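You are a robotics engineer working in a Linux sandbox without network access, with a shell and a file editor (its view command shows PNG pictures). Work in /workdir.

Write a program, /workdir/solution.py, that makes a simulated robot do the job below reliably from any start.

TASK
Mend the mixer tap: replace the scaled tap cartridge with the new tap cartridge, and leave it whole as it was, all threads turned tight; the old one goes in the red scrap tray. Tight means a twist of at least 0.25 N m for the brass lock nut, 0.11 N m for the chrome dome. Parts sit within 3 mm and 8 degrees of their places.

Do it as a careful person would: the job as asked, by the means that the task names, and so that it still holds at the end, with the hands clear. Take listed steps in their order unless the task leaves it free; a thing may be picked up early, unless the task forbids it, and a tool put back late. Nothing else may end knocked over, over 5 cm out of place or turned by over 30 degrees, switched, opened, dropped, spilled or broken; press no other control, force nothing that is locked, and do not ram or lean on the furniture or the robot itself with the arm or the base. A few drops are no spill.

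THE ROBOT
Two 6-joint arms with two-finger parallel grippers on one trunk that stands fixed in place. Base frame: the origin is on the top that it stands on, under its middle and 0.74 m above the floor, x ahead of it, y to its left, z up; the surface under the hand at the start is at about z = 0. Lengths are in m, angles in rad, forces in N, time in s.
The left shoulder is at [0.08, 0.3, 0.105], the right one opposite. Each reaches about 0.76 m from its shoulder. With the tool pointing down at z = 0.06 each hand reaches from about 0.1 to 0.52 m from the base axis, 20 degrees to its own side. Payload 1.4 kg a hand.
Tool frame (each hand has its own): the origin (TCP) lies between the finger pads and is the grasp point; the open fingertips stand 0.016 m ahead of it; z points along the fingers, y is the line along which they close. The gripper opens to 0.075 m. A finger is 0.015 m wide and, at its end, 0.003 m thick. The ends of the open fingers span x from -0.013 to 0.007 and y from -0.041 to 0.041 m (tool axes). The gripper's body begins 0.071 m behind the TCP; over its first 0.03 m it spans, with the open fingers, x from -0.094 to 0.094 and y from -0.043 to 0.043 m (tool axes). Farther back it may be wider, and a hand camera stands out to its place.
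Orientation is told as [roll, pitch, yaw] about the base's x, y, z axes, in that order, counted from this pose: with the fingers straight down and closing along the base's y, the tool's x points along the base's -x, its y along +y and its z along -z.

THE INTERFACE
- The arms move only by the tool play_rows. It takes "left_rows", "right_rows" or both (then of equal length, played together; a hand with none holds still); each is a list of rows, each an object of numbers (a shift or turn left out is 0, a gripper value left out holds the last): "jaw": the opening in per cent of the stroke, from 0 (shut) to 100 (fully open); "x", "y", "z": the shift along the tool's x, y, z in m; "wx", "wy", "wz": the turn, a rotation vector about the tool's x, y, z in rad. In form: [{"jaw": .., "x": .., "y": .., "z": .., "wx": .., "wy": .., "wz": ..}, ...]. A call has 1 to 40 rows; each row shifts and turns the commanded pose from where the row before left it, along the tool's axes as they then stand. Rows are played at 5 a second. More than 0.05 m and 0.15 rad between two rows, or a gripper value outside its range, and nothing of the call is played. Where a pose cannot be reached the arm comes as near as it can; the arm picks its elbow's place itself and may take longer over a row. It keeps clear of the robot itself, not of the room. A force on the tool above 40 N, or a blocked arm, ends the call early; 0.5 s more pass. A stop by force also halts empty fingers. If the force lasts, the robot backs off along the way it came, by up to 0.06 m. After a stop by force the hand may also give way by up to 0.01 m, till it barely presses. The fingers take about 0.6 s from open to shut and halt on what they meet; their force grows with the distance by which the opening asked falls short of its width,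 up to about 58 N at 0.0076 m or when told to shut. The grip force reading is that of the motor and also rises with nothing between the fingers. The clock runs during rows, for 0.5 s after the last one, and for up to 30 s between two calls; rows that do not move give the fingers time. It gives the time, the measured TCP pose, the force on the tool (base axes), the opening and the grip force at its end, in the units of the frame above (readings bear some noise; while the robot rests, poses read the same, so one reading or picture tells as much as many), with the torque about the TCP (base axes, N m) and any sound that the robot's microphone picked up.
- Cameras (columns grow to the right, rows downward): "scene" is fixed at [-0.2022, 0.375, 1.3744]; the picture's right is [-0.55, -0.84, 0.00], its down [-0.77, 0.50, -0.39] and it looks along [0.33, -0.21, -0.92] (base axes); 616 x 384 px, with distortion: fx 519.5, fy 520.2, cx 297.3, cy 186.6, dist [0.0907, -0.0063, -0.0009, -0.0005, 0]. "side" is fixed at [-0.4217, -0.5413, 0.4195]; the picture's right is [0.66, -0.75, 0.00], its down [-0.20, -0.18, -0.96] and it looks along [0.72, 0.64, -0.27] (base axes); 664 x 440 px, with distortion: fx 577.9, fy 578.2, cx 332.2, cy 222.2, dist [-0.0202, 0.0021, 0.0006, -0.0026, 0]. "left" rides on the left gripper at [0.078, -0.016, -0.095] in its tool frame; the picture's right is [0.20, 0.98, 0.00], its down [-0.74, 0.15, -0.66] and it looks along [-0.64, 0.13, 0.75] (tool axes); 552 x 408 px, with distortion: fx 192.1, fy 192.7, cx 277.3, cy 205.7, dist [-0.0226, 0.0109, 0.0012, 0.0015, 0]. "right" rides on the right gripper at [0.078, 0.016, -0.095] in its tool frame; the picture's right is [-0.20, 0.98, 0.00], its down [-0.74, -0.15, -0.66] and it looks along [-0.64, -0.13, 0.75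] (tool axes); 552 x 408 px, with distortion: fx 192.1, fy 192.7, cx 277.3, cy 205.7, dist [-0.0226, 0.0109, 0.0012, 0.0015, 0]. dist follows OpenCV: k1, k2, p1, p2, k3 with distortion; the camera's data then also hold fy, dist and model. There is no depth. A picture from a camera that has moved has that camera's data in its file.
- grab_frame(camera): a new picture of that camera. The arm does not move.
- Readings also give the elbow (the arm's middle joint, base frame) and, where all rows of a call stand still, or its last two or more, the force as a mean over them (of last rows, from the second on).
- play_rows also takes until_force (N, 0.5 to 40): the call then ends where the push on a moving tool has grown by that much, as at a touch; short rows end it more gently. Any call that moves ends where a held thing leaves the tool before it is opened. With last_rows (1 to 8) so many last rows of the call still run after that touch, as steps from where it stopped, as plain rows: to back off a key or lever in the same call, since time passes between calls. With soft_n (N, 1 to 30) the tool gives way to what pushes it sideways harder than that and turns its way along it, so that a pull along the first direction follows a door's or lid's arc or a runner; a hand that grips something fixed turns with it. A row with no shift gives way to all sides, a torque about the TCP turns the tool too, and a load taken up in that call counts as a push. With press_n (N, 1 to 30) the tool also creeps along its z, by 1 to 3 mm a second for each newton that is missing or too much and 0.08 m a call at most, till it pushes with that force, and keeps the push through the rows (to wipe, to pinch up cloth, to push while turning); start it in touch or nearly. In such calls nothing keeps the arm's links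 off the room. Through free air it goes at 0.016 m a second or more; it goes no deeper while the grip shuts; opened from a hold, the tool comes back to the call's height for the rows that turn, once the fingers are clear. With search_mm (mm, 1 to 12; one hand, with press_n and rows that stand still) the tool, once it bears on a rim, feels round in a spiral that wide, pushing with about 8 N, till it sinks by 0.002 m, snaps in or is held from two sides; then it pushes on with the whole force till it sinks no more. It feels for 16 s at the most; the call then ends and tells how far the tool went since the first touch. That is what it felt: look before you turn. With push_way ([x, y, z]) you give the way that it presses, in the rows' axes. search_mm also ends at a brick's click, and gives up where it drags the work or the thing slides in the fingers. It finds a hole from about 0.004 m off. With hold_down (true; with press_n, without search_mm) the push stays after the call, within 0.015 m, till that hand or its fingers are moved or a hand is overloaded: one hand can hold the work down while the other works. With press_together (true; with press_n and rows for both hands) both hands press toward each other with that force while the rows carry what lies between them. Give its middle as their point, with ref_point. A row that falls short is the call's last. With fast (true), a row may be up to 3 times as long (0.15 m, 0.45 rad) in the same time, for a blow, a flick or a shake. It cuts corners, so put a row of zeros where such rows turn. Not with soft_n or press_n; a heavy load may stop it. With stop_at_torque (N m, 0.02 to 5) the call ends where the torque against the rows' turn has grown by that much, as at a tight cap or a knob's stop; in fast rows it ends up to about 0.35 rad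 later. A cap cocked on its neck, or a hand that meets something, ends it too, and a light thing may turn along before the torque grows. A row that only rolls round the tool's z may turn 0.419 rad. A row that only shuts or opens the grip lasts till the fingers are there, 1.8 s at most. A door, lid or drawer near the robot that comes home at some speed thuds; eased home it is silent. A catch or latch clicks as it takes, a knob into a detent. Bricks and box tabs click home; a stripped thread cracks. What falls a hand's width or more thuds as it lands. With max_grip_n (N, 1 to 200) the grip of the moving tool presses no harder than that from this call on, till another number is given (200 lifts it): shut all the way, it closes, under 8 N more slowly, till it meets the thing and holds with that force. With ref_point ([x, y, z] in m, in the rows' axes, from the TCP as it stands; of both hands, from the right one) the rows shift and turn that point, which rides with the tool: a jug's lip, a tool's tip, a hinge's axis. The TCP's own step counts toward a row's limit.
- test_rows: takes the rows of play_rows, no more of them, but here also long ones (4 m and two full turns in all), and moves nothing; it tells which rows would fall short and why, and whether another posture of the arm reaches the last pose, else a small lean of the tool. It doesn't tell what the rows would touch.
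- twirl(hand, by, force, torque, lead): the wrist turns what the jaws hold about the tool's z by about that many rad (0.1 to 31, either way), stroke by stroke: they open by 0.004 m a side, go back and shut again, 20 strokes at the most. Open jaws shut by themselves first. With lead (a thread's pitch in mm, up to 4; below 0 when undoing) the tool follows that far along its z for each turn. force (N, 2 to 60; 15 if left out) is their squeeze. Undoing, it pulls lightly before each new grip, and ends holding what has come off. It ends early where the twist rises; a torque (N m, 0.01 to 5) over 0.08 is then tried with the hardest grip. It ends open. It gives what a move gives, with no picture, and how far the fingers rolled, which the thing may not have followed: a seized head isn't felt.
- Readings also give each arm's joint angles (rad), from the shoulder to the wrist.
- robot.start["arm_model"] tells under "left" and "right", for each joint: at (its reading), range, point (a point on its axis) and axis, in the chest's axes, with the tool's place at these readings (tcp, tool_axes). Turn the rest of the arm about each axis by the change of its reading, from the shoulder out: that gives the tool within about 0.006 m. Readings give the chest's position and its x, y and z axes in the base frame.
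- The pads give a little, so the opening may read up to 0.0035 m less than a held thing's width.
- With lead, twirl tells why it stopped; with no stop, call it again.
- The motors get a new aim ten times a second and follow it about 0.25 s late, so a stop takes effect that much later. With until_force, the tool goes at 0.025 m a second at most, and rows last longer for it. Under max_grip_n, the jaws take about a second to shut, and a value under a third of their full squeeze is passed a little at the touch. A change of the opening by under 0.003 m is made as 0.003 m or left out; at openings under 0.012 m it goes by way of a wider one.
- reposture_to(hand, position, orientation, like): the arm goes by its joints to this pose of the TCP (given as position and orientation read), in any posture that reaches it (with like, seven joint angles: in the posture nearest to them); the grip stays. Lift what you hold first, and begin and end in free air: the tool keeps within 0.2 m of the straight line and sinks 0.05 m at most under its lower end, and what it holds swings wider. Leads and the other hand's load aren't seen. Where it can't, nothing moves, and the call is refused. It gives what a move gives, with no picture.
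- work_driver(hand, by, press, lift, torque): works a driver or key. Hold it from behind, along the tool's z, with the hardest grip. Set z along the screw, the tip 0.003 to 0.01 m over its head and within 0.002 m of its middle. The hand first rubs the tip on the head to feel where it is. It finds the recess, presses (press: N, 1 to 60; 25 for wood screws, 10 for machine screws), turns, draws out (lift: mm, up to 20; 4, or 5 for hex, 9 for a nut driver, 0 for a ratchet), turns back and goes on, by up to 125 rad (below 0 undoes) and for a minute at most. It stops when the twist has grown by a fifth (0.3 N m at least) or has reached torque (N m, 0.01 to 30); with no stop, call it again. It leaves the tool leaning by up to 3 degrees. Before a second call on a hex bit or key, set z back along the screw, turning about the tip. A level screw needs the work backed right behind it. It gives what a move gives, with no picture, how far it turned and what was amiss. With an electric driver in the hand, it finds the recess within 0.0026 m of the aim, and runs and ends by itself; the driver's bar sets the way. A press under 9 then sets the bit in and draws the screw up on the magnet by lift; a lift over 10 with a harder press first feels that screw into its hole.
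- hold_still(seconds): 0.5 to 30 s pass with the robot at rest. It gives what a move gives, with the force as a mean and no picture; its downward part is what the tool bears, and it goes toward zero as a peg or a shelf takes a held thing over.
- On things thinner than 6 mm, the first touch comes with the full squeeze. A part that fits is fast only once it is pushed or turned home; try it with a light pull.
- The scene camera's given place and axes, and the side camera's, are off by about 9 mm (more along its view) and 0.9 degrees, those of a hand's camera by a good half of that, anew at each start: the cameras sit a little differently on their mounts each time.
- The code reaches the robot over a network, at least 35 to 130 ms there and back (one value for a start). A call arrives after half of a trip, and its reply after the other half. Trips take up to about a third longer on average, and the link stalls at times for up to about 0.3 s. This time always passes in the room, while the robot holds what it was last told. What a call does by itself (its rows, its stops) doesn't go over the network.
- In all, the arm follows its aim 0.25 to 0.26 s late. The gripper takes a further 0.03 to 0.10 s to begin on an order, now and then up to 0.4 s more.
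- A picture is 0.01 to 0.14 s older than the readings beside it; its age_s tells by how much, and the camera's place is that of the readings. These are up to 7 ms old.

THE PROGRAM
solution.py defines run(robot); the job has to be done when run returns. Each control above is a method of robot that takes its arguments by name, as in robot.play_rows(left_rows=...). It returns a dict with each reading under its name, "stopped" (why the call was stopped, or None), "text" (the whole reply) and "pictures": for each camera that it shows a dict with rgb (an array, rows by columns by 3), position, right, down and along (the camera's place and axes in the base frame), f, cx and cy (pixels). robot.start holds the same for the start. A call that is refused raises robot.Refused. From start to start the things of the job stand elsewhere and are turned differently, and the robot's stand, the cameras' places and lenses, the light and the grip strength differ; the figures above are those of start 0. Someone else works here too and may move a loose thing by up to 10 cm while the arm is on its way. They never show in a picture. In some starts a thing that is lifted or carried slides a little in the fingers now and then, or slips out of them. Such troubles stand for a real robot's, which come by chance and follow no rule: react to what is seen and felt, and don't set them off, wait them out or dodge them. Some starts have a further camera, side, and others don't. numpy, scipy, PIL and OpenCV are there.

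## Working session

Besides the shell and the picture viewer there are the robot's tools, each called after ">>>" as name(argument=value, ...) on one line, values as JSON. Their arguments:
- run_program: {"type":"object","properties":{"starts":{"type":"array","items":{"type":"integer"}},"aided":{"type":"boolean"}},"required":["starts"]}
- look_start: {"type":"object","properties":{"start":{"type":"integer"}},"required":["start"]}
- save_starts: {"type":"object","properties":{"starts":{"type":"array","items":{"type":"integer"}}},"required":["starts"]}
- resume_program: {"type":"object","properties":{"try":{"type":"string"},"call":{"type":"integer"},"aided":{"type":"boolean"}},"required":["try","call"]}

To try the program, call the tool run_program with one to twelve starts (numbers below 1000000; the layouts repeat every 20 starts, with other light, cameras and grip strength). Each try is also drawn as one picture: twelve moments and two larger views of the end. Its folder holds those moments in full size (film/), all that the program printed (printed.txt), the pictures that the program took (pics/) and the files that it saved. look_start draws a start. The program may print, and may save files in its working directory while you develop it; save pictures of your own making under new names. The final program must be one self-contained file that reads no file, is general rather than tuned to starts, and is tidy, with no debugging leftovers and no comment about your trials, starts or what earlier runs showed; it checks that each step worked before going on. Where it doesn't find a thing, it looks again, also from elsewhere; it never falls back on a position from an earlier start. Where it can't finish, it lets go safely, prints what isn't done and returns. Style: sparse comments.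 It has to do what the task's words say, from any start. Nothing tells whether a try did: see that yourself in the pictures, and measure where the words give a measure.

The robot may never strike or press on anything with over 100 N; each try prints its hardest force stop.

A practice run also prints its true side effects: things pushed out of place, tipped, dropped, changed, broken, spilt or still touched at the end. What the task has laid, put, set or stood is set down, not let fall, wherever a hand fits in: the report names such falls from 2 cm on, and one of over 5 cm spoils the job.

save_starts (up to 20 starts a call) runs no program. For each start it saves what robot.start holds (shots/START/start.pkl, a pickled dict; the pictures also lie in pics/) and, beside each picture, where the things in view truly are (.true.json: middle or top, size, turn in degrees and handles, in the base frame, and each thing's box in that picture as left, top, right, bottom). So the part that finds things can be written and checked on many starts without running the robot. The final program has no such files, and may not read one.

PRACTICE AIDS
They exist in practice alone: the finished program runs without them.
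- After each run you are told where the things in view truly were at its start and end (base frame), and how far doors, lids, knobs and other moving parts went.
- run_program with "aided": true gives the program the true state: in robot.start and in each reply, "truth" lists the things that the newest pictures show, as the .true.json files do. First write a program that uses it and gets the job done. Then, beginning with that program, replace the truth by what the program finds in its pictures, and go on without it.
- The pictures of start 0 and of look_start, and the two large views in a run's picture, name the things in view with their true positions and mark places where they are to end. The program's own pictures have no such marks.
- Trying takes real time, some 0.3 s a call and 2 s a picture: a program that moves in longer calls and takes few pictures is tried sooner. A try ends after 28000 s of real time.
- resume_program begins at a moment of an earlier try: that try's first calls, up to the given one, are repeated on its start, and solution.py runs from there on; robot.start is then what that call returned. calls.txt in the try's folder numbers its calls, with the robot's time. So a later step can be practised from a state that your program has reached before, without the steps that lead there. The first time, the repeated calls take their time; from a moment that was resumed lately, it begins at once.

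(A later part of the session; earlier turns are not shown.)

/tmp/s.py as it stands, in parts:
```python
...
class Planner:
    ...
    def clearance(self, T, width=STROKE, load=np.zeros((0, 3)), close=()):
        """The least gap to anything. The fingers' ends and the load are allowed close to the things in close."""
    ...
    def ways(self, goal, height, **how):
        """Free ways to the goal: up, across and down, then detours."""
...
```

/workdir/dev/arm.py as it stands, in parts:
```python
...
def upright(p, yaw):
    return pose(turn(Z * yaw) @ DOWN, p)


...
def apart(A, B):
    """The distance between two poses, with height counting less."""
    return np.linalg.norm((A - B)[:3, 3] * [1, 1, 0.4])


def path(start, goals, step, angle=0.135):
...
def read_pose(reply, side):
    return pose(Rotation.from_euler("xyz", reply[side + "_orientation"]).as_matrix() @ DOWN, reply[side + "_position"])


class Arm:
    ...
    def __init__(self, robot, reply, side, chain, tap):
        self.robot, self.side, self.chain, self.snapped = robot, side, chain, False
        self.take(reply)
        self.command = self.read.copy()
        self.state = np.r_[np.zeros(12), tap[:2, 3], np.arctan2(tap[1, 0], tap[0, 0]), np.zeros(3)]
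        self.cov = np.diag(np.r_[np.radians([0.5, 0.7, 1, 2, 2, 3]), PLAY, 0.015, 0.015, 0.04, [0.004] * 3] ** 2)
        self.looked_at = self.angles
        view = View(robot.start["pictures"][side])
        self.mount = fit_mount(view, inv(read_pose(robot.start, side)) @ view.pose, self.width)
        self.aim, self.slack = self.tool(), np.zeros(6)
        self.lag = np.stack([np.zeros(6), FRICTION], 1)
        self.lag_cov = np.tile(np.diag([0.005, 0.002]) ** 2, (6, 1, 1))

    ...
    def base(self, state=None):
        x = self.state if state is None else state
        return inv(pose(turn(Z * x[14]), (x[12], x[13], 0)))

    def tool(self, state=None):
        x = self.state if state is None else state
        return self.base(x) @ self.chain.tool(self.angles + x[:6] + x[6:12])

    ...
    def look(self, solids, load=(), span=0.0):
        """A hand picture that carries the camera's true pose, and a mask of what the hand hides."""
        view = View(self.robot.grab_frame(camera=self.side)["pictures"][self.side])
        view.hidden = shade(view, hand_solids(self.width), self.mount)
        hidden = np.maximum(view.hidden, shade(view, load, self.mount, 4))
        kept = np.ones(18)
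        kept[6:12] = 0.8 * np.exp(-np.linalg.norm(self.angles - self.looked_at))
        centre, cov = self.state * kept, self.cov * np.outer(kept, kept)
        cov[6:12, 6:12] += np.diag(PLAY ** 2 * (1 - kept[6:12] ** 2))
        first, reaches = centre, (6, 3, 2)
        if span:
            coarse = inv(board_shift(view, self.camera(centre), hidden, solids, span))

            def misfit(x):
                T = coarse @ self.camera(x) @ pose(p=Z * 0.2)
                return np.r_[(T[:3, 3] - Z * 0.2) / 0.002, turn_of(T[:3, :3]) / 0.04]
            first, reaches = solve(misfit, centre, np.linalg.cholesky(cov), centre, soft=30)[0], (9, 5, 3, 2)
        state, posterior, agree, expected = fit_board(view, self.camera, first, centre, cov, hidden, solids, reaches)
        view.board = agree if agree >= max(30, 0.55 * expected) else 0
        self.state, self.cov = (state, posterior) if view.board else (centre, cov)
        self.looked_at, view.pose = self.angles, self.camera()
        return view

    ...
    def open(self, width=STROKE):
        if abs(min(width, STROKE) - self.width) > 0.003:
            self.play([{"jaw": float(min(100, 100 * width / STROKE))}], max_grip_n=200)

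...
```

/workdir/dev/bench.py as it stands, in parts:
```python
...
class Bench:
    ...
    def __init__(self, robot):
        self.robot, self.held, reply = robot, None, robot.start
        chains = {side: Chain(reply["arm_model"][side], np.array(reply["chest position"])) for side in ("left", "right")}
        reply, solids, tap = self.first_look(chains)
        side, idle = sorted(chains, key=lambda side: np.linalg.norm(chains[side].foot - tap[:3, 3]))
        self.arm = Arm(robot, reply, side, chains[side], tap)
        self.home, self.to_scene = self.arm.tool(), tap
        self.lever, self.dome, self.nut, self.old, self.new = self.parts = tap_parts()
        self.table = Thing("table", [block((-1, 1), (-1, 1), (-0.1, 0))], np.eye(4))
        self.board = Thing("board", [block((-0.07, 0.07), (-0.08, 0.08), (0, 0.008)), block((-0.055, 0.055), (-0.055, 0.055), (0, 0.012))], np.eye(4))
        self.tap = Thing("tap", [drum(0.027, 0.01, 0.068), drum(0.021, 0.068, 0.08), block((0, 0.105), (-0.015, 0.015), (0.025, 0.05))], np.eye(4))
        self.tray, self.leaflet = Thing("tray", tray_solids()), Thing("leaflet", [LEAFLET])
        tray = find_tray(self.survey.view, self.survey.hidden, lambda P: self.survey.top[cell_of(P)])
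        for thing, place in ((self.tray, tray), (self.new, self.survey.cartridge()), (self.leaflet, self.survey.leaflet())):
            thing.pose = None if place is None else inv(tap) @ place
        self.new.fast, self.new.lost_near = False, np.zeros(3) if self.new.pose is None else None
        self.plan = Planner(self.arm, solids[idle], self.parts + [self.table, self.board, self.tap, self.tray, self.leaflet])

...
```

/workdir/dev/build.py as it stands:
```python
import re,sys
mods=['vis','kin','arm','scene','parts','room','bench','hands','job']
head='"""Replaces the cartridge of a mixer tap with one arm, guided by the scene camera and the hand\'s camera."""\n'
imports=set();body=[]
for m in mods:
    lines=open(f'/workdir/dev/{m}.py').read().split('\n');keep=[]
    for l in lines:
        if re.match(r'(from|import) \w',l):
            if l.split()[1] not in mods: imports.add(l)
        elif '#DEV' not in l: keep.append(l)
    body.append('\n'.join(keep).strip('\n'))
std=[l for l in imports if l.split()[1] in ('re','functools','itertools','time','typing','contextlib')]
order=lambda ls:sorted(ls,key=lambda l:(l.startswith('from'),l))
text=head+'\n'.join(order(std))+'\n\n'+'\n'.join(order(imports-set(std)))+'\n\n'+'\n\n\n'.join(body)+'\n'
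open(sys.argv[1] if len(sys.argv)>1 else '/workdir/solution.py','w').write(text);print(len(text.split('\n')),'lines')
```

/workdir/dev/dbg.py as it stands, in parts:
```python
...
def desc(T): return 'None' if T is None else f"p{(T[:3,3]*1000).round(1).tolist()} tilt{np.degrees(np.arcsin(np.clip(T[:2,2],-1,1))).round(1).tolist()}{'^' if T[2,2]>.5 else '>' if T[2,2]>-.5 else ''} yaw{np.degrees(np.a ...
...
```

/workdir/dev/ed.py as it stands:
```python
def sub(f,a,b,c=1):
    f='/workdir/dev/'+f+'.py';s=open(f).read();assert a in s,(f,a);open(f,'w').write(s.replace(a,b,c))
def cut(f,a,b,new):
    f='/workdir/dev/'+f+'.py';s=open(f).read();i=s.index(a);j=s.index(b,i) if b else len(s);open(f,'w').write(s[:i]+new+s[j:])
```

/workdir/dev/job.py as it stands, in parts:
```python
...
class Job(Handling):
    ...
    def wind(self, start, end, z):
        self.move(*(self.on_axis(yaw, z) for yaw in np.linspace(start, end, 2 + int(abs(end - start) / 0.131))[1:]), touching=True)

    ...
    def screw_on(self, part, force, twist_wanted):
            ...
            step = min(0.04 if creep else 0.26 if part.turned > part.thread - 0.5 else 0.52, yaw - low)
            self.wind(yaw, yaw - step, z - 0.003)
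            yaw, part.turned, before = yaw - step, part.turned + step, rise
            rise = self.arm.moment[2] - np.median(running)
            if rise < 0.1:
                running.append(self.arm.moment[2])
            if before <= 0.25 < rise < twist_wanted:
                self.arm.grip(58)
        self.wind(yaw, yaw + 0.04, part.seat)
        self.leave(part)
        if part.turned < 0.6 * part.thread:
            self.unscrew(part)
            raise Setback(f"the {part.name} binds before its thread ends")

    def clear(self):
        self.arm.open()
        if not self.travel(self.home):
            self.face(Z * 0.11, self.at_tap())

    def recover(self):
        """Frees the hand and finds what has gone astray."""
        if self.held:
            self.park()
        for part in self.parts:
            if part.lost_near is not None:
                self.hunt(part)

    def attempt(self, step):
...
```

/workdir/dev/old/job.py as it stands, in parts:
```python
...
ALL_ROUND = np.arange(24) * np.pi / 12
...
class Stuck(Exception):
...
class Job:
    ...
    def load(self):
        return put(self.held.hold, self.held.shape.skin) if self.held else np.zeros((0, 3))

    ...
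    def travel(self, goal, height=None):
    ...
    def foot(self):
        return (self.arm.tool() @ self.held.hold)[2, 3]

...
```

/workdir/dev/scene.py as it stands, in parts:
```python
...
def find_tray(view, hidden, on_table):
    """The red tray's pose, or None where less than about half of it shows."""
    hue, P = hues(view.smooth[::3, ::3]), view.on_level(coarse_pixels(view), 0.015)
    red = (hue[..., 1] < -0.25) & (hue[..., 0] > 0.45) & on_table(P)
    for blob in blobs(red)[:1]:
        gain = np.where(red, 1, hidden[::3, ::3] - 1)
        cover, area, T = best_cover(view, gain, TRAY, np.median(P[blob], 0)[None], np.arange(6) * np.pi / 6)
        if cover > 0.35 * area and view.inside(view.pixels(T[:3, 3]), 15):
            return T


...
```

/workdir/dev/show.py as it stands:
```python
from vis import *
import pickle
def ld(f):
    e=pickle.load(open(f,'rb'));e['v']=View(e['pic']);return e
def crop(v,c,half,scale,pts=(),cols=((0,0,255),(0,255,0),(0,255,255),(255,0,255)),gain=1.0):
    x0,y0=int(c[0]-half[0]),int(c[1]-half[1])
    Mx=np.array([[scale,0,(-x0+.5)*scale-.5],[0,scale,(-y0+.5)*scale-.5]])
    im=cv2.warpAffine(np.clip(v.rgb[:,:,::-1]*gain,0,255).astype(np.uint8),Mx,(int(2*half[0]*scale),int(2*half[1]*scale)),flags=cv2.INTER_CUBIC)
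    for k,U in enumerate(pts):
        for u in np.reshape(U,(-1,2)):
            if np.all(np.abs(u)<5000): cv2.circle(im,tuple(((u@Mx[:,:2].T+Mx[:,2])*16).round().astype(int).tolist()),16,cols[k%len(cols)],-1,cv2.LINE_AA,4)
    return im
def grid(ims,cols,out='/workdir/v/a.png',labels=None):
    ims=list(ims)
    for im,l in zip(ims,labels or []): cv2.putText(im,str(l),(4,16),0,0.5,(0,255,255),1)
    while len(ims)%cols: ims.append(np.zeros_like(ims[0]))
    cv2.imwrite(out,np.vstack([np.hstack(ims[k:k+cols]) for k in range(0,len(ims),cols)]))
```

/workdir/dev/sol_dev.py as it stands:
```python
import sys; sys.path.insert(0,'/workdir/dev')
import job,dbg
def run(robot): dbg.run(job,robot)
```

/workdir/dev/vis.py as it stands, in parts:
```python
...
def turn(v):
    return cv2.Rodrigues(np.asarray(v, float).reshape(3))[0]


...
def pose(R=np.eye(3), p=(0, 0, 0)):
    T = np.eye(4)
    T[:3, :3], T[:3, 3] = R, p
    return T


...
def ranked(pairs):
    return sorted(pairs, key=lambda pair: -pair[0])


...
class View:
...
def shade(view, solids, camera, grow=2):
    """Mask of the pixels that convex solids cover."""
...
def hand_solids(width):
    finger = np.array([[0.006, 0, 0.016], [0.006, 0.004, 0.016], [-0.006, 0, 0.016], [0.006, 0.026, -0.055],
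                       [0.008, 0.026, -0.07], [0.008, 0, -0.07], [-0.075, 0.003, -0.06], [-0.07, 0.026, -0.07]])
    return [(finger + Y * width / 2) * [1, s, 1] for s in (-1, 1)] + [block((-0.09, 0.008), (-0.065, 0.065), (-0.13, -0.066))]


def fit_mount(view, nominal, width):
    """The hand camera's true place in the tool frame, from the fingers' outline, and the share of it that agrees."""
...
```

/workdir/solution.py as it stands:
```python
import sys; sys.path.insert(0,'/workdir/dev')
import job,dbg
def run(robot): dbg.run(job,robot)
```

```bash
cd /workdir/dev && python - <<'E'
from ed import *
sub('arm','''        view = View(robot.start["pictures"][side])
        self.mount = fit_mount(view, inv(read_pose(robot.start, side)) @ view.pose, self.width)
''','''        view = View(robot.start["pictures"][side])
        self.nominal = inv(read_pose(robot.start, side)) @ view.pose
        self.mount_fit, self.mount = fit_mount(view, self.nominal, self.width)
''')
sub('arm','''        view.hidden = shade(view, hand_solids(self.width), self.mount)
''','''        if span:
            self.mount_fit, self.mount = ranked([(self.mount_fit, self.mount), fit_mount(view, self.nominal, self.width)])[0]
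        view.hidden = shade(view, hand_solids(self.width), self.mount)
''')
sub('scene','(hue[..., 1] < -0.25) & (hue[..., 0] > 0.45)','(hue[..., 1] < -0.12) & (hue[..., 0] > 0.15)')
sub('bench','self.home, self.to_scene = self.arm.tool(), tap','self.to_scene = tap')
cut('job','    def clear(self)','    def recover','''    def clear(self):
        """Brings the open hand to rest in free air, away from the work."""
        work = [thing.pose[:3, 3] for thing in self.parts + [self.tap] if thing.pose is not None]
        poses = [upright(self.arm.foot() * [1, 1, 0] + turn(Z * yaw) @ [r, 0, 0.14], yaw) for yaw in ALL_ROUND for r in (0.18, 0.24, 0.3, 0.36)]
        poses = [T for T in poses if self.plan.clearance(T) > 0.025]
        self.arm.open()
        for _, T in ranked((min(0.17, *np.linalg.norm((work - T[:3, 3])[:, :2], axis=1)) - 0.1 * apart(T, self.arm.tool()), T) for T in poses)[:6]:
            if self.travel(T):
                return
        raise Stuck("the hand finds no way clear of the work")

''')
sub('job','self.wind(yaw, yaw + 0.04, part.seat)','self.wind(yaw, yaw + 0.08 * twist_wanted, part.seat)')
E
python ts.py 2>&1 | tail -5; cd ..; cat > /tmp/a.py <<'E'
import sys;sys.path.insert(0,'/workdir/dev')
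from job import *
import pickle,glob,dbg
for d in sorted(glob.glob('/workdir/runs/03[34]_*')):
    f=sorted(glob.glob(d+'/job_*attempt.pk'))[-1]
    s,j=pickle.load(open(f,'rb'))
    j.arm.open=lambda *a:None
    def tr(T):
        w=next(j.plan.ways(T,0.09,width=.075),None);print(d[-8:],dbg.desc(T),(inv(j.arm.base())@T)[:3,3].round(2),w is not None);return w is not None
    j.travel=tr;j.clear()
E
python /tmp/a.py
```

```text
75 [13. -9.] 1 tray [-9, 4, 1] cart [-2, 0, 0] leaf ? 2 [0.92] 1.4
76 [ -6. -23.] 0 tray [-2, 7, -3] cart [-1, -9, 0] leaf ? -4 [0.92] 1.4
77 [  1. -16.] 0 tray [0, -2, -3] cart [0, -1, 0] leaf [3, 2, 0] 14 [0.92] 1.4
78 [-4. -4.] 0 tray [-3, -3, 3] cart [0, 3, 0] leaf [-3, 4, 0] -9 [0.89] 1.4
79 [-17.  -3.] 0 tray [-2, -2, 1] cart [-2, 2, 0] leaf ? -3 [0.9] 1.3
_start11 p[28.4, -192.3, 140.0] tilt[0.0, 0.0] yaw-30.0 [ 0.22 -0.39  0.14] True
_start16 p[-108.2, -141.8, 140.0] tilt[0.0, 0.0] yaw180.0 [-0.14 -0.17  0.14] True
_start14 p[93.5, -147.1, 140.0] tilt[0.0, 0.0] yaw-0.0 [ 0.24 -0.29  0.14] True
4_start2 p[155.3, -114.9, 140.0] tilt[0.0, 0.0] yaw15.0 [ 0.24 -0.3   0.14] True
_start20 p[-82.3, -155.8, 140.0] tilt[0.0, 0.0] yaw180.0 [0.3  0.26 0.14] True
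_start25 p[134.6, -101.6, 140.0] tilt[0.0, 0.0] yaw-0.0 [ 0.3  -0.3   0.14] True
_start26 p[89.6, -147.4, 140.0] tilt[0.0, 0.0] yaw-15.0 [ 0.23 -0.37  0.14] True
_start27 p[154.2, -74.8, 140.0] tilt[0.0, 0.0] yaw45.0 [ 0.25 -0.15  0.14] True
4_start3 p[-153.1, -232.8, 140.0] tilt[0.0, 0.0] yaw165.0 [-0.11 -0.13  0.14] True
_start30 p[-75.9, -174.1, 140.0] tilt[0.0, 0.0] yaw180.0 [0.24 0.28 0.14] True
_start32 p[163.5, 66.0, 140.0] tilt[0.0, 0.0] yaw75.0 [ 0.25 -0.16  0.14] True
_start35 p[131.7, -118.4, 140.0] tilt[0.0, 0.0] yaw15.0 [ 0.36 -0.26  0.14] True
_start37 p[74.6, 155.1, 140.0] tilt[0.0, 0.0] yaw90.0 [ 0.06 -0.06  0.14] True
4_start8 p[-163.3, 61.7, 140.0] tilt[0.0, 0.0] yaw75.0 [ 0.09 -0.12  0.14] True
```

```bash
cd /workdir && python dev/build.py && python -c "import solution"
```

```text
1780 lines
```

>>> run_program(starts=[81,83,84,89,90,93,96,98,99,100,107,111])

```text
start 81: the program ran to its end; ended at 697 s after 576 calls; force stops 0; side effects: none; picture: runs/035_start81/film.png
truly, at the start (base frame, m): new tap cartridge middle [0.047, 0.111, 0.032], turned 89.0 degrees; chrome dome middle [0.099, -0.075, 0.085], turned 75.0 degrees; tap lever middle [0.126, -0.082, 0.117], turned 75.0 degrees; red scrap tray top [0.277, 0.217, 0.004], turned -124.0 degrees; red scrap tray middle [0.277, 0.217, 0.014], turned 56.0 degrees
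truly, at the end (base frame, m): new tap cartridge middle [0.1, -0.075, 0.088], turned 75.0 degrees; chrome dome middle [0.099, -0.075, 0.085], turned -154.0 degrees; tap lever middle [0.126, -0.083, 0.117], turned 74.0 degrees; scaled tap cartridge middle [0.281, 0.221, 0.036], turned -46.0 degrees; red scrap tray top [0.277, 0.217, 0.004], turned -124.0 degrees; red scrap tray middle [0.277, 0.217, 0.014], turned 56.0 degrees

start 83: the program ran to its end; ended at 664 s after 468 calls; force stops 0; side effects: none; picture: runs/035_start83/film.png
truly, at the start (base frame, m): new tap cartridge middle [0.074, 0.13, 0.032], turned 8.0 degrees; chrome dome middle [0.138, -0.005, 0.085], turned 59.0 degrees; tap lever middle [0.162, -0.02, 0.117], turned 59.0 degrees; red scrap tray top [0.287, 0.112, 0.004], turned -135.0 degrees; red scrap tray middle [0.287, 0.112, 0.014], turned 45.0 degrees
truly, at the end (base frame, m): new tap cartridge middle [0.139, -0.006, 0.088], turned 59.0 degrees; chrome dome middle [0.138, -0.005, 0.085], turned -71.0 degrees; tap lever middle [0.163, -0.02, 0.117], turned 60.0 degrees; scaled tap cartridge middle [0.286, 0.112, 0.036], turned 75.0 degrees; red scrap tray top [0.287, 0.112, 0.004], turned -135.0 degrees; red scrap tray middle [0.287, 0.112, 0.014], turned 45.0 degrees

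start 84: the program ran to its end; ended at 870 s after 623 calls; force stops 0; side effects: none; picture: runs/035_start84/film.png
truly, at the start (base frame, m): new tap cartridge middle [0.193, 0.011, 0.032], turned -155.0 degrees; chrome dome middle [0.228, -0.162, 0.085], turned 91.0 degrees; tap lever middle [0.256, -0.161, 0.117], turned 91.0 degrees; red scrap tray top [0.246, 0.133, 0.004], turned -109.0 degrees; red scrap tray middle [0.246, 0.133, 0.014], turned 71.0 degrees
truly, at the end (base frame, m): new tap cartridge middle [0.229, -0.162, 0.088], turned 91.0 degrees; chrome dome middle [0.228, -0.162, 0.085], turned 131.0 degrees; tap lever middle [0.256, -0.161, 0.117], turned 91.0 degrees; scaled tap cartridge middle [0.247, 0.131, 0.036], turned 46.0 degrees; red scrap tray top [0.246, 0.133, 0.004], turned -109.0 degrees; red scrap tray middle [0.246, 0.133, 0.014], turned 71.0 degrees; leaflet middle [-0.142, -0.379, 0.133], turned 90.0 degrees

start 89: the program ran to its end; ended at 826 s after 606 calls; force stops 0; side effects: none; picture: runs/035_start89/film.png
truly, at the start (base frame, m): new tap cartridge middle [0.148, -0.023, 0.032], turned 97.0 degrees; chrome dome middle [0.135, 0.114, 0.085], turned -79.0 degrees; tap lever middle [0.107, 0.108, 0.117], turned -79.0 degrees; red scrap tray top [0.12, -0.137, 0.004], turned 84.0 degrees; leaflet middle [0.401, 0.302, 0.133], turned -93.0 degrees; red scrap tray middle [0.12, -0.137, 0.014], turned -96.0 degrees
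truly, at the end (base frame, m): new tap cartridge middle [0.134, 0.114, 0.088], turned -79.0 degrees; brass lock nut middle [0.345, 0.055, 0.012], turned -151.0 degrees; chrome dome middle [0.251, 0.008, 0.017], turned -174.0 degrees; tap lever middle [0.258, 0.11, 0.014], turned 11.0 degrees; scaled tap cartridge middle [0.125, -0.137, 0.036], turned 26.0 degrees; red scrap tray top [0.12, -0.137, 0.004], turned 84.0 degrees; leaflet middle [0.401, 0.302, 0.133], turned -93.0 degrees; red scrap tray middle [0.12, -0.137, 0.014], turned -96.0 degrees
Stopped because the lock nut can't be picked up. Not done: tighten the lock nut; tighten the dome; press the lever on; move the hand clear.

start 90: the program ran to its end; ended at 627 s after 416 calls; force stops 0; side effects: none; picture: runs/035_start90/film.png
truly, at the start (base frame, m): new tap cartridge middle [0.174, -0.019, 0.032], turned -60.0 degrees; chrome dome middle [0.142, 0.106, 0.085], turned -98.0 degrees; tap lever middle [0.114, 0.11, 0.117], turned -98.0 degrees; red scrap tray top [0.143, -0.149, 0.004], turned -114.0 degrees; leaflet middle [0.395, 0.204, 0.133], turned -90.0 degrees; red scrap tray middle [0.143, -0.149, 0.014], turned 66.0 degrees
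truly, at the end (base frame, m): new tap cartridge middle [0.141, 0.106, 0.088], turned -97.0 degrees; chrome dome middle [0.142, 0.106, 0.085], turned -84.0 degrees; tap lever middle [0.114, 0.109, 0.117], turned -96.0 degrees; scaled tap cartridge middle [0.141, -0.151, 0.036], turned -53.0 degrees; red scrap tray top [0.143, -0.149, 0.004], turned -114.0 degrees; leaflet middle [0.395, 0.204, 0.133], turned -90.0 degrees; red scrap tray middle [0.143, -0.149, 0.014], turned 66.0 degrees

start 93: the program ran to its end; ended at 626 s after 416 calls; force stops 0; side effects: none; picture: runs/035_start93/film.png
truly, at the start (base frame, m): new tap cartridge middle [0.244, -0.045, 0.032], turned -125.0 degrees; chrome dome middle [0.139, -0.146, 0.085], turned 93.0 degrees; tap lever middle [0.168, -0.145, 0.117], turned 93.0 degrees; red scrap tray top [0.219, 0.137, 0.004], turned -69.0 degrees; red scrap tray middle [0.219, 0.137, 0.014], turned 111.0 degrees
truly, at the end (base frame, m): new tap cartridge middle [0.141, -0.146, 0.088], turned 92.0 degrees; chrome dome middle [0.139, -0.146, 0.085], turned -88.0 degrees; tap lever middle [0.168, -0.145, 0.117], turned 91.0 degrees; scaled tap cartridge middle [0.217, 0.137, 0.036], turned -177.0 degrees; red scrap tray top [0.219, 0.137, 0.004], turned -69.0 degrees; red scrap tray middle [0.219, 0.137, 0.014], turned 111.0 degrees; leaflet middle [-0.15, -0.4, 0.133], turned 100.0 degrees

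start 96: the program ran to its end; ended at 718 s after 439 calls; force stops 0; side effects: none; picture: runs/035_start96/film.png
truly, at the start (base frame, m): new tap cartridge middle [0.074, 0.144, 0.032], turned -130.0 degrees; chrome dome middle [0.033, -0.111, 0.085], turned 59.0 degrees; tap lever middle [0.058, -0.126, 0.117], turned 59.0 degrees; red scrap tray top [0.243, 0.03, 0.004], turned -91.0 degrees; red scrap tray middle [0.243, 0.03, 0.014], turned 89.0 degrees
truly, at the end (base frame, m): new tap cartridge middle [-0.213, -0.147, 0.019], turned 160.0 degrees; brass lock nut middle [0.176, -0.101, 0.012], turned 20.0 degrees; chrome dome middle [-0.112, -0.166, 0.017], turned 130.0 degrees; tap lever middle [-0.141, -0.069, 0.025], turned 105.0 degrees; scaled tap cartridge middle [0.247, 0.028, 0.036], turned 29.0 degrees; red scrap tray top [0.244, 0.03, 0.004], turned -91.0 degrees; red scrap tray middle [0.244, 0.03, 0.014], turned 89.0 degrees; leaflet middle [-0.321, -0.094, 0.133], turned 55.0 degrees
Stopped because the hand has no room at the new cartridge. Not done: put the new cartridge in; tighten the lock nut; tighten the dome; press the lever on; move the hand clear.

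start 98: the program ran to its end; ended at 640 s after 456 calls; force stops 0; side effects: none; picture: runs/035_start98/film.png
truly, at the start (base frame, m): new tap cartridge middle [0.128, -0.111, 0.032], turned -107.0 degrees; chrome dome middle [0.181, 0.104, 0.085], turned -102.0 degrees; tap lever middle [0.153, 0.11, 0.117], turned -102.0 degrees; red scrap tray top [0.249, -0.192, 0.004], turned 62.0 degrees; leaflet middle [0.48, 0.172, 0.133], turned -111.0 degrees; red scrap tray middle [0.249, -0.192, 0.014], turned -118.0 degrees
truly, at the end (base frame, m): new tap cartridge middle [0.179, 0.104, 0.088], turned -102.0 degrees; chrome dome middle [0.181, 0.104, 0.085], turned 18.0 degrees; tap lever middle [0.153, 0.11, 0.117], turned -102.0 degrees; scaled tap cartridge middle [0.249, -0.193, 0.036], turned -72.0 degrees; red scrap tray top [0.249, -0.192, 0.004], turned 62.0 degrees; red scrap tray middle [0.249, -0.192, 0.014], turned -118.0 degrees; leaflet middle [0.48, 0.172, 0.133], turned -111.0 degrees

start 99: the program ran to its end; ended at 625 s after 466 calls; force stops 1, the hardest at 43 N; side effects: none; picture: runs/035_start99/film.png
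truly, at the start (base frame, m): new tap cartridge middle [0.074, -0.065, 0.032], turned 46.0 degrees; chrome dome middle [0.194, -0.196, 0.085], turned 102.0 degrees; tap lever middle [0.222, -0.19, 0.117], turned 102.0 degrees; red scrap tray top [0.21, 0.073, 0.004], turned -170.0 degrees; red scrap tray middle [0.21, 0.073, 0.014], turned 10.0 degrees
truly, at the end (base frame, m): new tap cartridge middle [0.196, -0.195, 0.088], turned 102.0 degrees; chrome dome middle [0.194, -0.196, 0.085], turned 137.0 degrees; tap lever middle [0.222, -0.19, 0.117], turned 101.0 degrees; scaled tap cartridge middle [0.213, 0.071, 0.036], turned 88.0 degrees; red scrap tray top [0.21, 0.073, 0.004], turned -170.0 degrees; red scrap tray middle [0.21, 0.073, 0.014], turned 10.0 degrees

start 100: the program ran to its end; ended at 781 s after 578 calls; force stops 0; side effects: none; picture: runs/035_start100/film.png
truly, at the start (base frame, m): new tap cartridge middle [0.077, -0.149, 0.032], turned -18.0 degrees; chrome dome middle [0.186, 0.114, 0.085], turned -101.0 degrees; tap lever middle [0.158, 0.119, 0.117], turned -101.0 degrees; red scrap tray top [0.218, -0.092, 0.004], turned 112.0 degrees; leaflet middle [0.456, 0.233, 0.133], turned -112.0 degrees; red scrap tray middle [0.218, -0.092, 0.014], turned -68.0 degrees
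truly, at the end (base frame, m): chrome dome middle [0.186, 0.114, 0.085], turned -104.0 degrees; tap lever middle [0.158, 0.119, 0.117], turned -100.0 degrees; scaled tap cartridge middle [0.215, -0.091, 0.036], turned -161.0 degrees; red scrap tray top [0.218, -0.092, 0.004], turned 112.0 degrees; leaflet middle [0.456, 0.233, 0.133], turned -112.0 degrees; red scrap tray middle [0.218, -0.092, 0.014], turned -68.0 degrees

start 107: the program ran to its end; ended at 703 s after 596 calls; force stops 0; side effects: none; picture: runs/035_start107/film.png
truly, at the start (base frame, m): new tap cartridge middle [0.08, 0.147, 0.032], turned -145.0 degrees; chrome dome middle [0.113, -0.061, 0.085], turned 84.0 degrees; tap lever middle [0.142, -0.063, 0.117], turned 84.0 degrees; red scrap tray top [0.192, 0.129, 0.004], turned -119.0 degrees; red scrap tray middle [0.192, 0.129, 0.014], turned 61.0 degrees
truly, at the end (base frame, m): new tap cartridge middle [0.115, -0.06, 0.088], turned 84.0 degrees; chrome dome middle [0.113, -0.061, 0.085], turned 24.0 degrees; tap lever middle [0.142, -0.064, 0.117], turned 84.0 degrees; scaled tap cartridge middle [0.199, 0.132, 0.036], turned 71.0 degrees; red scrap tray top [0.192, 0.129, 0.004], turned -119.0 degrees; red scrap tray middle [0.192, 0.129, 0.014], turned 61.0 degrees

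start 111: the program ran to its end; ended at 629 s after 437 calls; force stops 0; side effects: none; picture: runs/035_start111/film.png
truly, at the start (base frame, m): new tap cartridge middle [0.084, -0.019, 0.032], turned 75.0 degrees; chrome dome middle [0.187, -0.195, 0.085], turned 91.0 degrees; tap lever middle [0.215, -0.194, 0.117], turned 91.0 degrees; red scrap tray top [0.258, 0.0, 0.004], turned -88.0 degrees; red scrap tray middle [0.258, 0.0, 0.014], turned 92.0 degrees
truly, at the end (base frame, m): new tap cartridge middle [0.189, -0.195, 0.088], turned 92.0 degrees; chrome dome middle [0.187, -0.195, 0.085], turned -176.0 degrees; tap lever middle [0.215, -0.193, 0.117], turned 93.0 degrees; scaled tap cartridge middle [0.258, 0.004, 0.036], turned 106.0 degrees; red scrap tray top [0.258, 0.0, 0.004], turned -88.0 degrees; red scrap tray middle [0.258, 0.0, 0.014], turned 92.0 degrees; leaflet middle [-0.132, -0.44, 0.133], turned 98.0 degrees
```

```bash
cd /workdir && mkdir -p dev/v035 && cp solution.py dev/v035/
cp dev/sol_dev.py solution.py
```

```text
(no output)
```

View /workdir/runs/035_start96/film.png

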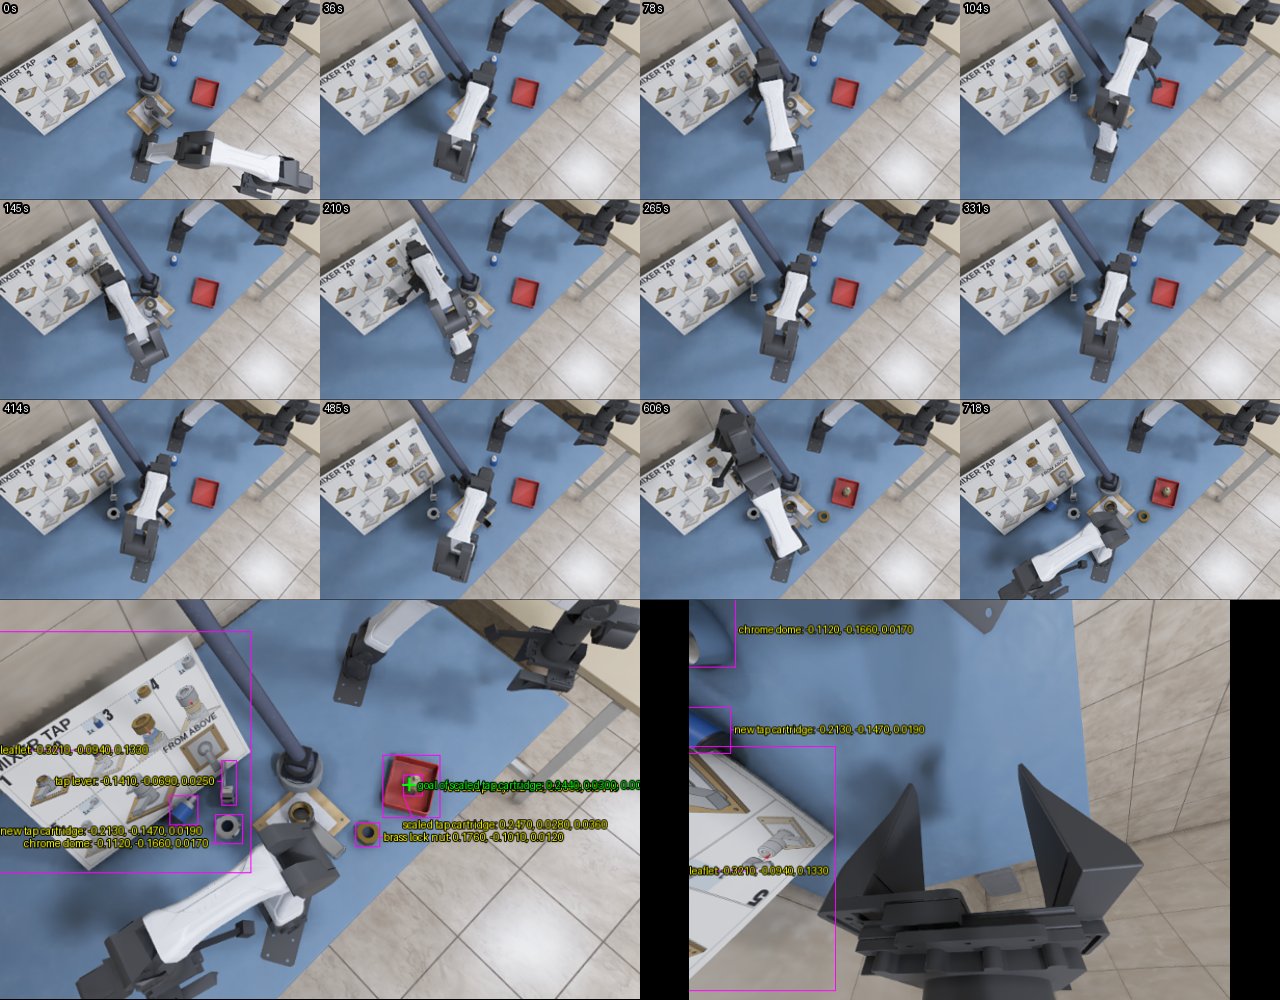

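>>> run_program(starts=[89,96,99,84,100,121,129,136,138,147,152,156], aided=true)

```text
start 89: the program ran to its end; ended at 629 s after 468 calls; force stops 0; side effects: none; picture: runs/036_start89/film.png
truly, at the start (base frame, m): new tap cartridge middle [0.148, -0.023, 0.032], turned 97.0 degrees; chrome dome middle [0.135, 0.114, 0.085], turned -79.0 degrees; tap lever middle [0.107, 0.108, 0.117], turned -79.0 degrees; red scrap tray top [0.12, -0.137, 0.004], turned 84.0 degrees; leaflet middle [0.401, 0.302, 0.133], turned -93.0 degrees; red scrap tray middle [0.12, -0.137, 0.014], turned -96.0 degrees
truly, at the end (base frame, m): new tap cartridge middle [0.134, 0.113, 0.088], turned -79.0 degrees; chrome dome middle [0.135, 0.114, 0.085], turned -91.0 degrees; tap lever middle [0.107, 0.108, 0.117], turned -78.0 degrees; scaled tap cartridge middle [0.124, -0.14, 0.036], turned 26.0 degrees; red scrap tray top [0.12, -0.137, 0.004], turned 84.0 degrees; leaflet middle [0.401, 0.302, 0.133], turned -93.0 degrees; red scrap tray middle [0.12, -0.137, 0.014], turned -96.0 degrees

start 96: the program ran to its end; ended at 675 s after 491 calls; force stops 0; side effects: none; picture: runs/036_start96/film.png
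truly, at the start (base frame, m): new tap cartridge middle [0.074, 0.144, 0.032], turned -130.0 degrees; chrome dome middle [0.033, -0.111, 0.085], turned 59.0 degrees; tap lever middle [0.058, -0.126, 0.117], turned 59.0 degrees; red scrap tray top [0.243, 0.03, 0.004], turned -91.0 degrees; red scrap tray middle [0.243, 0.03, 0.014], turned 89.0 degrees
truly, at the end (base frame, m): new tap cartridge middle [0.034, -0.112, 0.088], turned 59.0 degrees; chrome dome middle [-0.112, -0.167, 0.017], turned 130.0 degrees; tap lever middle [0.147, -0.047, 0.012], turned 174.0 degrees; scaled tap cartridge middle [0.249, 0.029, 0.036], turned 28.0 degrees; red scrap tray top [0.243, 0.03, 0.004], turned -91.0 degrees; red scrap tray middle [0.243, 0.03, 0.014], turned 89.0 degrees
Stopped because the hand has no room at the lock nut. Not done: tighten the lock nut; tighten the dome; press the lever on; move the hand clear.

start 99: the program ran to its end; ended at 893 s after 730 calls; force stops 0; side effects: none; picture: runs/036_start99/film.png
truly, at the start (base frame, m): new tap cartridge middle [0.074, -0.065, 0.032], turned 46.0 degrees; chrome dome middle [0.194, -0.196, 0.085], turned 102.0 degrees; tap lever middle [0.222, -0.19, 0.117], turned 102.0 degrees; red scrap tray top [0.21, 0.073, 0.004], turned -170.0 degrees; red scrap tray middle [0.21, 0.073, 0.014], turned 10.0 degrees
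truly, at the end (base frame, m): new tap cartridge middle [0.196, -0.195, 0.088], turned 99.0 degrees; chrome dome middle [0.194, -0.196, 0.085], turned 131.0 degrees; tap lever middle [0.222, -0.19, 0.117], turned 101.0 degrees; scaled tap cartridge middle [0.209, 0.069, 0.036], turned 88.0 degrees; red scrap tray top [0.21, 0.073, 0.004], turned -170.0 degrees; red scrap tray middle [0.21, 0.073, 0.014], turned 10.0 degrees

start 84: the program ran to its end; ended at 770 s after 576 calls; force stops 0; side effects: none; picture: runs/036_start84/film.png
truly, at the start (base frame, m): new tap cartridge middle [0.193, 0.011, 0.032], turned -155.0 degrees; chrome dome middle [0.228, -0.162, 0.085], turned 91.0 degrees; tap lever middle [0.256, -0.161, 0.117], turned 91.0 degrees; red scrap tray top [0.246, 0.133, 0.004], turned -109.0 degrees; red scrap tray middle [0.246, 0.133, 0.014], turned 71.0 degrees
truly, at the end (base frame, m): new tap cartridge middle [0.229, -0.162, 0.088], turned 91.0 degrees; chrome dome middle [0.228, -0.162, 0.085], turned -122.0 degrees; tap lever middle [0.256, -0.162, 0.117], turned 91.0 degrees; scaled tap cartridge middle [0.246, 0.131, 0.036], turned 46.0 degrees; red scrap tray top [0.246, 0.133, 0.004], turned -109.0 degrees; red scrap tray middle [0.246, 0.133, 0.014], turned 71.0 degrees; leaflet middle [-0.142, -0.379, 0.133], turned 90.0 degrees

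start 100: the program ran to its end; ended at 711 s after 546 calls; force stops 0; side effects: none; picture: runs/036_start100/film.png
truly, at the start (base frame, m): new tap cartridge middle [0.077, -0.149, 0.032], turned -18.0 degrees; chrome dome middle [0.186, 0.114, 0.085], turned -101.0 degrees; tap lever middle [0.158, 0.119, 0.117], turned -101.0 degrees; red scrap tray top [0.218, -0.092, 0.004], turned 112.0 degrees; leaflet middle [0.456, 0.233, 0.133], turned -112.0 degrees; red scrap tray middle [0.218, -0.092, 0.014], turned -68.0 degrees
truly, at the end (base frame, m): chrome dome middle [0.186, 0.114, 0.085], turned -102.0 degrees; tap lever middle [0.158, 0.12, 0.117], turned -101.0 degrees; scaled tap cartridge middle [0.216, -0.096, 0.036], turned -161.0 degrees; red scrap tray top [0.218, -0.092, 0.004], turned 112.0 degrees; leaflet middle [0.456, 0.233, 0.133], turned -112.0 degrees; red scrap tray middle [0.218, -0.092, 0.014], turned -68.0 degrees

start 121: the program ran to its end; ended at 915 s after 639 calls; force stops 0; side effects: none; picture: runs/036_start121/film.png
truly, at the start (base frame, m): new tap cartridge middle [0.047, 0.111, 0.032], turned 89.0 degrees; chrome dome middle [0.099, -0.075, 0.085], turned 75.0 degrees; tap lever middle [0.126, -0.082, 0.117], turned 75.0 degrees; red scrap tray top [0.277, 0.217, 0.004], turned -124.0 degrees; red scrap tray middle [0.277, 0.217, 0.014], turned 56.0 degrees
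truly, at the end (base frame, m): new tap cartridge middle [0.1, -0.075, 0.088], turned 75.0 degrees; chrome dome middle [0.099, -0.075, 0.085], turned -23.0 degrees; tap lever middle [0.208, 0.073, 0.017], turned -142.0 degrees; scaled tap cartridge middle [0.278, 0.217, 0.036], turned -45.0 degrees; red scrap tray top [0.277, 0.217, 0.004], turned -124.0 degrees; red scrap tray middle [0.277, 0.217, 0.014], turned 56.0 degrees
Stopped because the hand has no room at the lever. Not done: press the lever on; move the hand clear.

start 129: the program ran to its end; ended at 756 s after 624 calls; force stops 0; side effects: none; picture: runs/036_start129/film.png
truly, at the start (base frame, m): new tap cartridge middle [0.148, -0.023, 0.032], turned 97.0 degrees; chrome dome middle [0.135, 0.114, 0.085], turned -79.0 degrees; tap lever middle [0.107, 0.108, 0.117], turned -79.0 degrees; red scrap tray top [0.12, -0.137, 0.004], turned 84.0 degrees; leaflet middle [0.401, 0.302, 0.133], turned -93.0 degrees; red scrap tray middle [0.12, -0.137, 0.014], turned -96.0 degrees
truly, at the end (base frame, m): new tap cartridge middle [0.134, 0.114, 0.088], turned -79.0 degrees; chrome dome middle [0.135, 0.114, 0.085], turned -60.0 degrees; tap lever middle [0.107, 0.108, 0.117], turned -78.0 degrees; scaled tap cartridge middle [0.119, -0.136, 0.036], turned -64.0 degrees; red scrap tray top [0.12, -0.137, 0.004], turned 84.0 degrees; leaflet middle [0.401, 0.302, 0.133], turned -93.0 degrees; red scrap tray middle [0.12, -0.137, 0.014], turned -96.0 degrees

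start 136: the program ran to its end; ended at 957 s after 783 calls; force stops 0; side effects: none; picture: runs/036_start136/film.png
truly, at the start (base frame, m): new tap cartridge middle [0.074, 0.144, 0.032], turned -130.0 degrees; chrome dome middle [0.033, -0.111, 0.085], turned 59.0 degrees; tap lever middle [0.058, -0.126, 0.117], turned 59.0 degrees; red scrap tray top [0.243, 0.03, 0.004], turned -91.0 degrees; red scrap tray middle [0.243, 0.03, 0.014], turned 89.0 degrees
truly, at the end (base frame, m): new tap cartridge middle [0.034, -0.112, 0.088], turned 59.0 degrees; chrome dome middle [0.033, -0.111, 0.085], turned 159.0 degrees; tap lever middle [0.058, -0.126, 0.117], turned 60.0 degrees; scaled tap cartridge middle [0.247, 0.034, 0.036], turned 29.0 degrees; red scrap tray top [0.244, 0.03, 0.004], turned -91.0 degrees; leaflet middle [-0.32, -0.095, 0.133], turned 55.0 degrees; red scrap tray middle [0.244, 0.03, 0.014], turned 89.0 degrees

start 138: the program ran to its end; ended at 628 s after 467 calls; force stops 0; side effects: none; picture: runs/036_start138/film.png
truly, at the start (base frame, m): new tap cartridge middle [0.128, -0.111, 0.032], turned -107.0 degrees; chrome dome middle [0.181, 0.104, 0.085], turned -102.0 degrees; tap lever middle [0.153, 0.11, 0.117], turned -102.0 degrees; red scrap tray top [0.249, -0.192, 0.004], turned 62.0 degrees; leaflet middle [0.48, 0.172, 0.133], turned -111.0 degrees; red scrap tray middle [0.249, -0.192, 0.014], turned -118.0 degrees
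truly, at the end (base frame, m): new tap cartridge middle [0.179, 0.104, 0.088], turned -102.0 degrees; chrome dome middle [0.181, 0.104, 0.085], turned -101.0 degrees; tap lever middle [0.153, 0.11, 0.117], turned -102.0 degrees; scaled tap cartridge middle [0.252, -0.191, 0.036], turned -72.0 degrees; red scrap tray top [0.249, -0.192, 0.004], turned 62.0 degrees; red scrap tray middle [0.249, -0.192, 0.014], turned -118.0 degrees; leaflet middle [0.48, 0.172, 0.133], turned -111.0 degrees

start 147: the program ran to its end; ended at 754 s after 565 calls; force stops 0; side effects: none; picture: runs/036_start147/film.png
truly, at the start (base frame, m): new tap cartridge middle [0.08, 0.147, 0.032], turned -145.0 degrees; chrome dome middle [0.113, -0.061, 0.085], turned 84.0 degrees; tap lever middle [0.142, -0.063, 0.117], turned 84.0 degrees; red scrap tray top [0.192, 0.129, 0.004], turned -119.0 degrees; red scrap tray middle [0.192, 0.129, 0.014], turned 61.0 degrees
truly, at the end (base frame, m): new tap cartridge middle [0.115, -0.061, 0.088], turned 83.0 degrees; chrome dome middle [0.113, -0.061, 0.085], turned 143.0 degrees; tap lever middle [0.142, -0.063, 0.117], turned 85.0 degrees; scaled tap cartridge middle [0.19, 0.13, 0.036], turned 84.0 degrees; red scrap tray top [0.192, 0.129, 0.004], turned -119.0 degrees; red scrap tray middle [0.192, 0.129, 0.014], turned 61.0 degrees

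start 152: the program ran to its end; ended at 721 s after 534 calls; force stops 0; side effects: none; picture: runs/036_start152/film.png
truly, at the start (base frame, m): new tap cartridge middle [0.212, -0.051, 0.032], turned -1.0 degrees; chrome dome middle [0.069, -0.108, 0.085], turned 51.0 degrees; tap lever middle [0.091, -0.126, 0.117], turned 51.0 degrees; red scrap tray top [0.34, 0.107, 0.004], turned -130.0 degrees; red scrap tray middle [0.34, 0.107, 0.014], turned 50.0 degrees
truly, at the end (base frame, m): new tap cartridge middle [0.07, -0.109, 0.088], turned 50.0 degrees; chrome dome middle [0.069, -0.108, 0.085], turned 149.0 degrees; tap lever middle [0.09, -0.126, 0.117], turned 49.0 degrees; scaled tap cartridge middle [0.328, 0.115, 0.023], turned 81.0 degrees; red scrap tray top [0.34, 0.107, 0.004], turned -130.0 degrees; red scrap tray middle [0.34, 0.107, 0.014], turned 50.0 degrees

start 156: the program ran to its end; ended at 916 s after 731 calls; force stops 0; side effects: none; picture: runs/036_start156/film.png
truly, at the start (base frame, m): new tap cartridge middle [0.074, 0.144, 0.032], turned -130.0 degrees; chrome dome middle [0.033, -0.111, 0.085], turned 59.0 degrees; tap lever middle [0.058, -0.126, 0.117], turned 59.0 degrees; red scrap tray top [0.243, 0.03, 0.004], turned -91.0 degrees; red scrap tray middle [0.243, 0.03, 0.014], turned 89.0 degrees
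truly, at the end (base frame, m): new tap cartridge middle [0.034, -0.112, 0.088], turned 59.0 degrees; chrome dome middle [0.033, -0.111, 0.085], turned 134.0 degrees; tap lever middle [0.058, -0.126, 0.117], turned 60.0 degrees; scaled tap cartridge middle [0.247, 0.027, 0.036], turned 29.0 degrees; red scrap tray top [0.243, 0.03, 0.004], turned -91.0 degrees; leaflet middle [-0.319, -0.095, 0.133], turned 55.0 degrees; red scrap tray middle [0.243, 0.03, 0.014], turned 89.0 degrees
```

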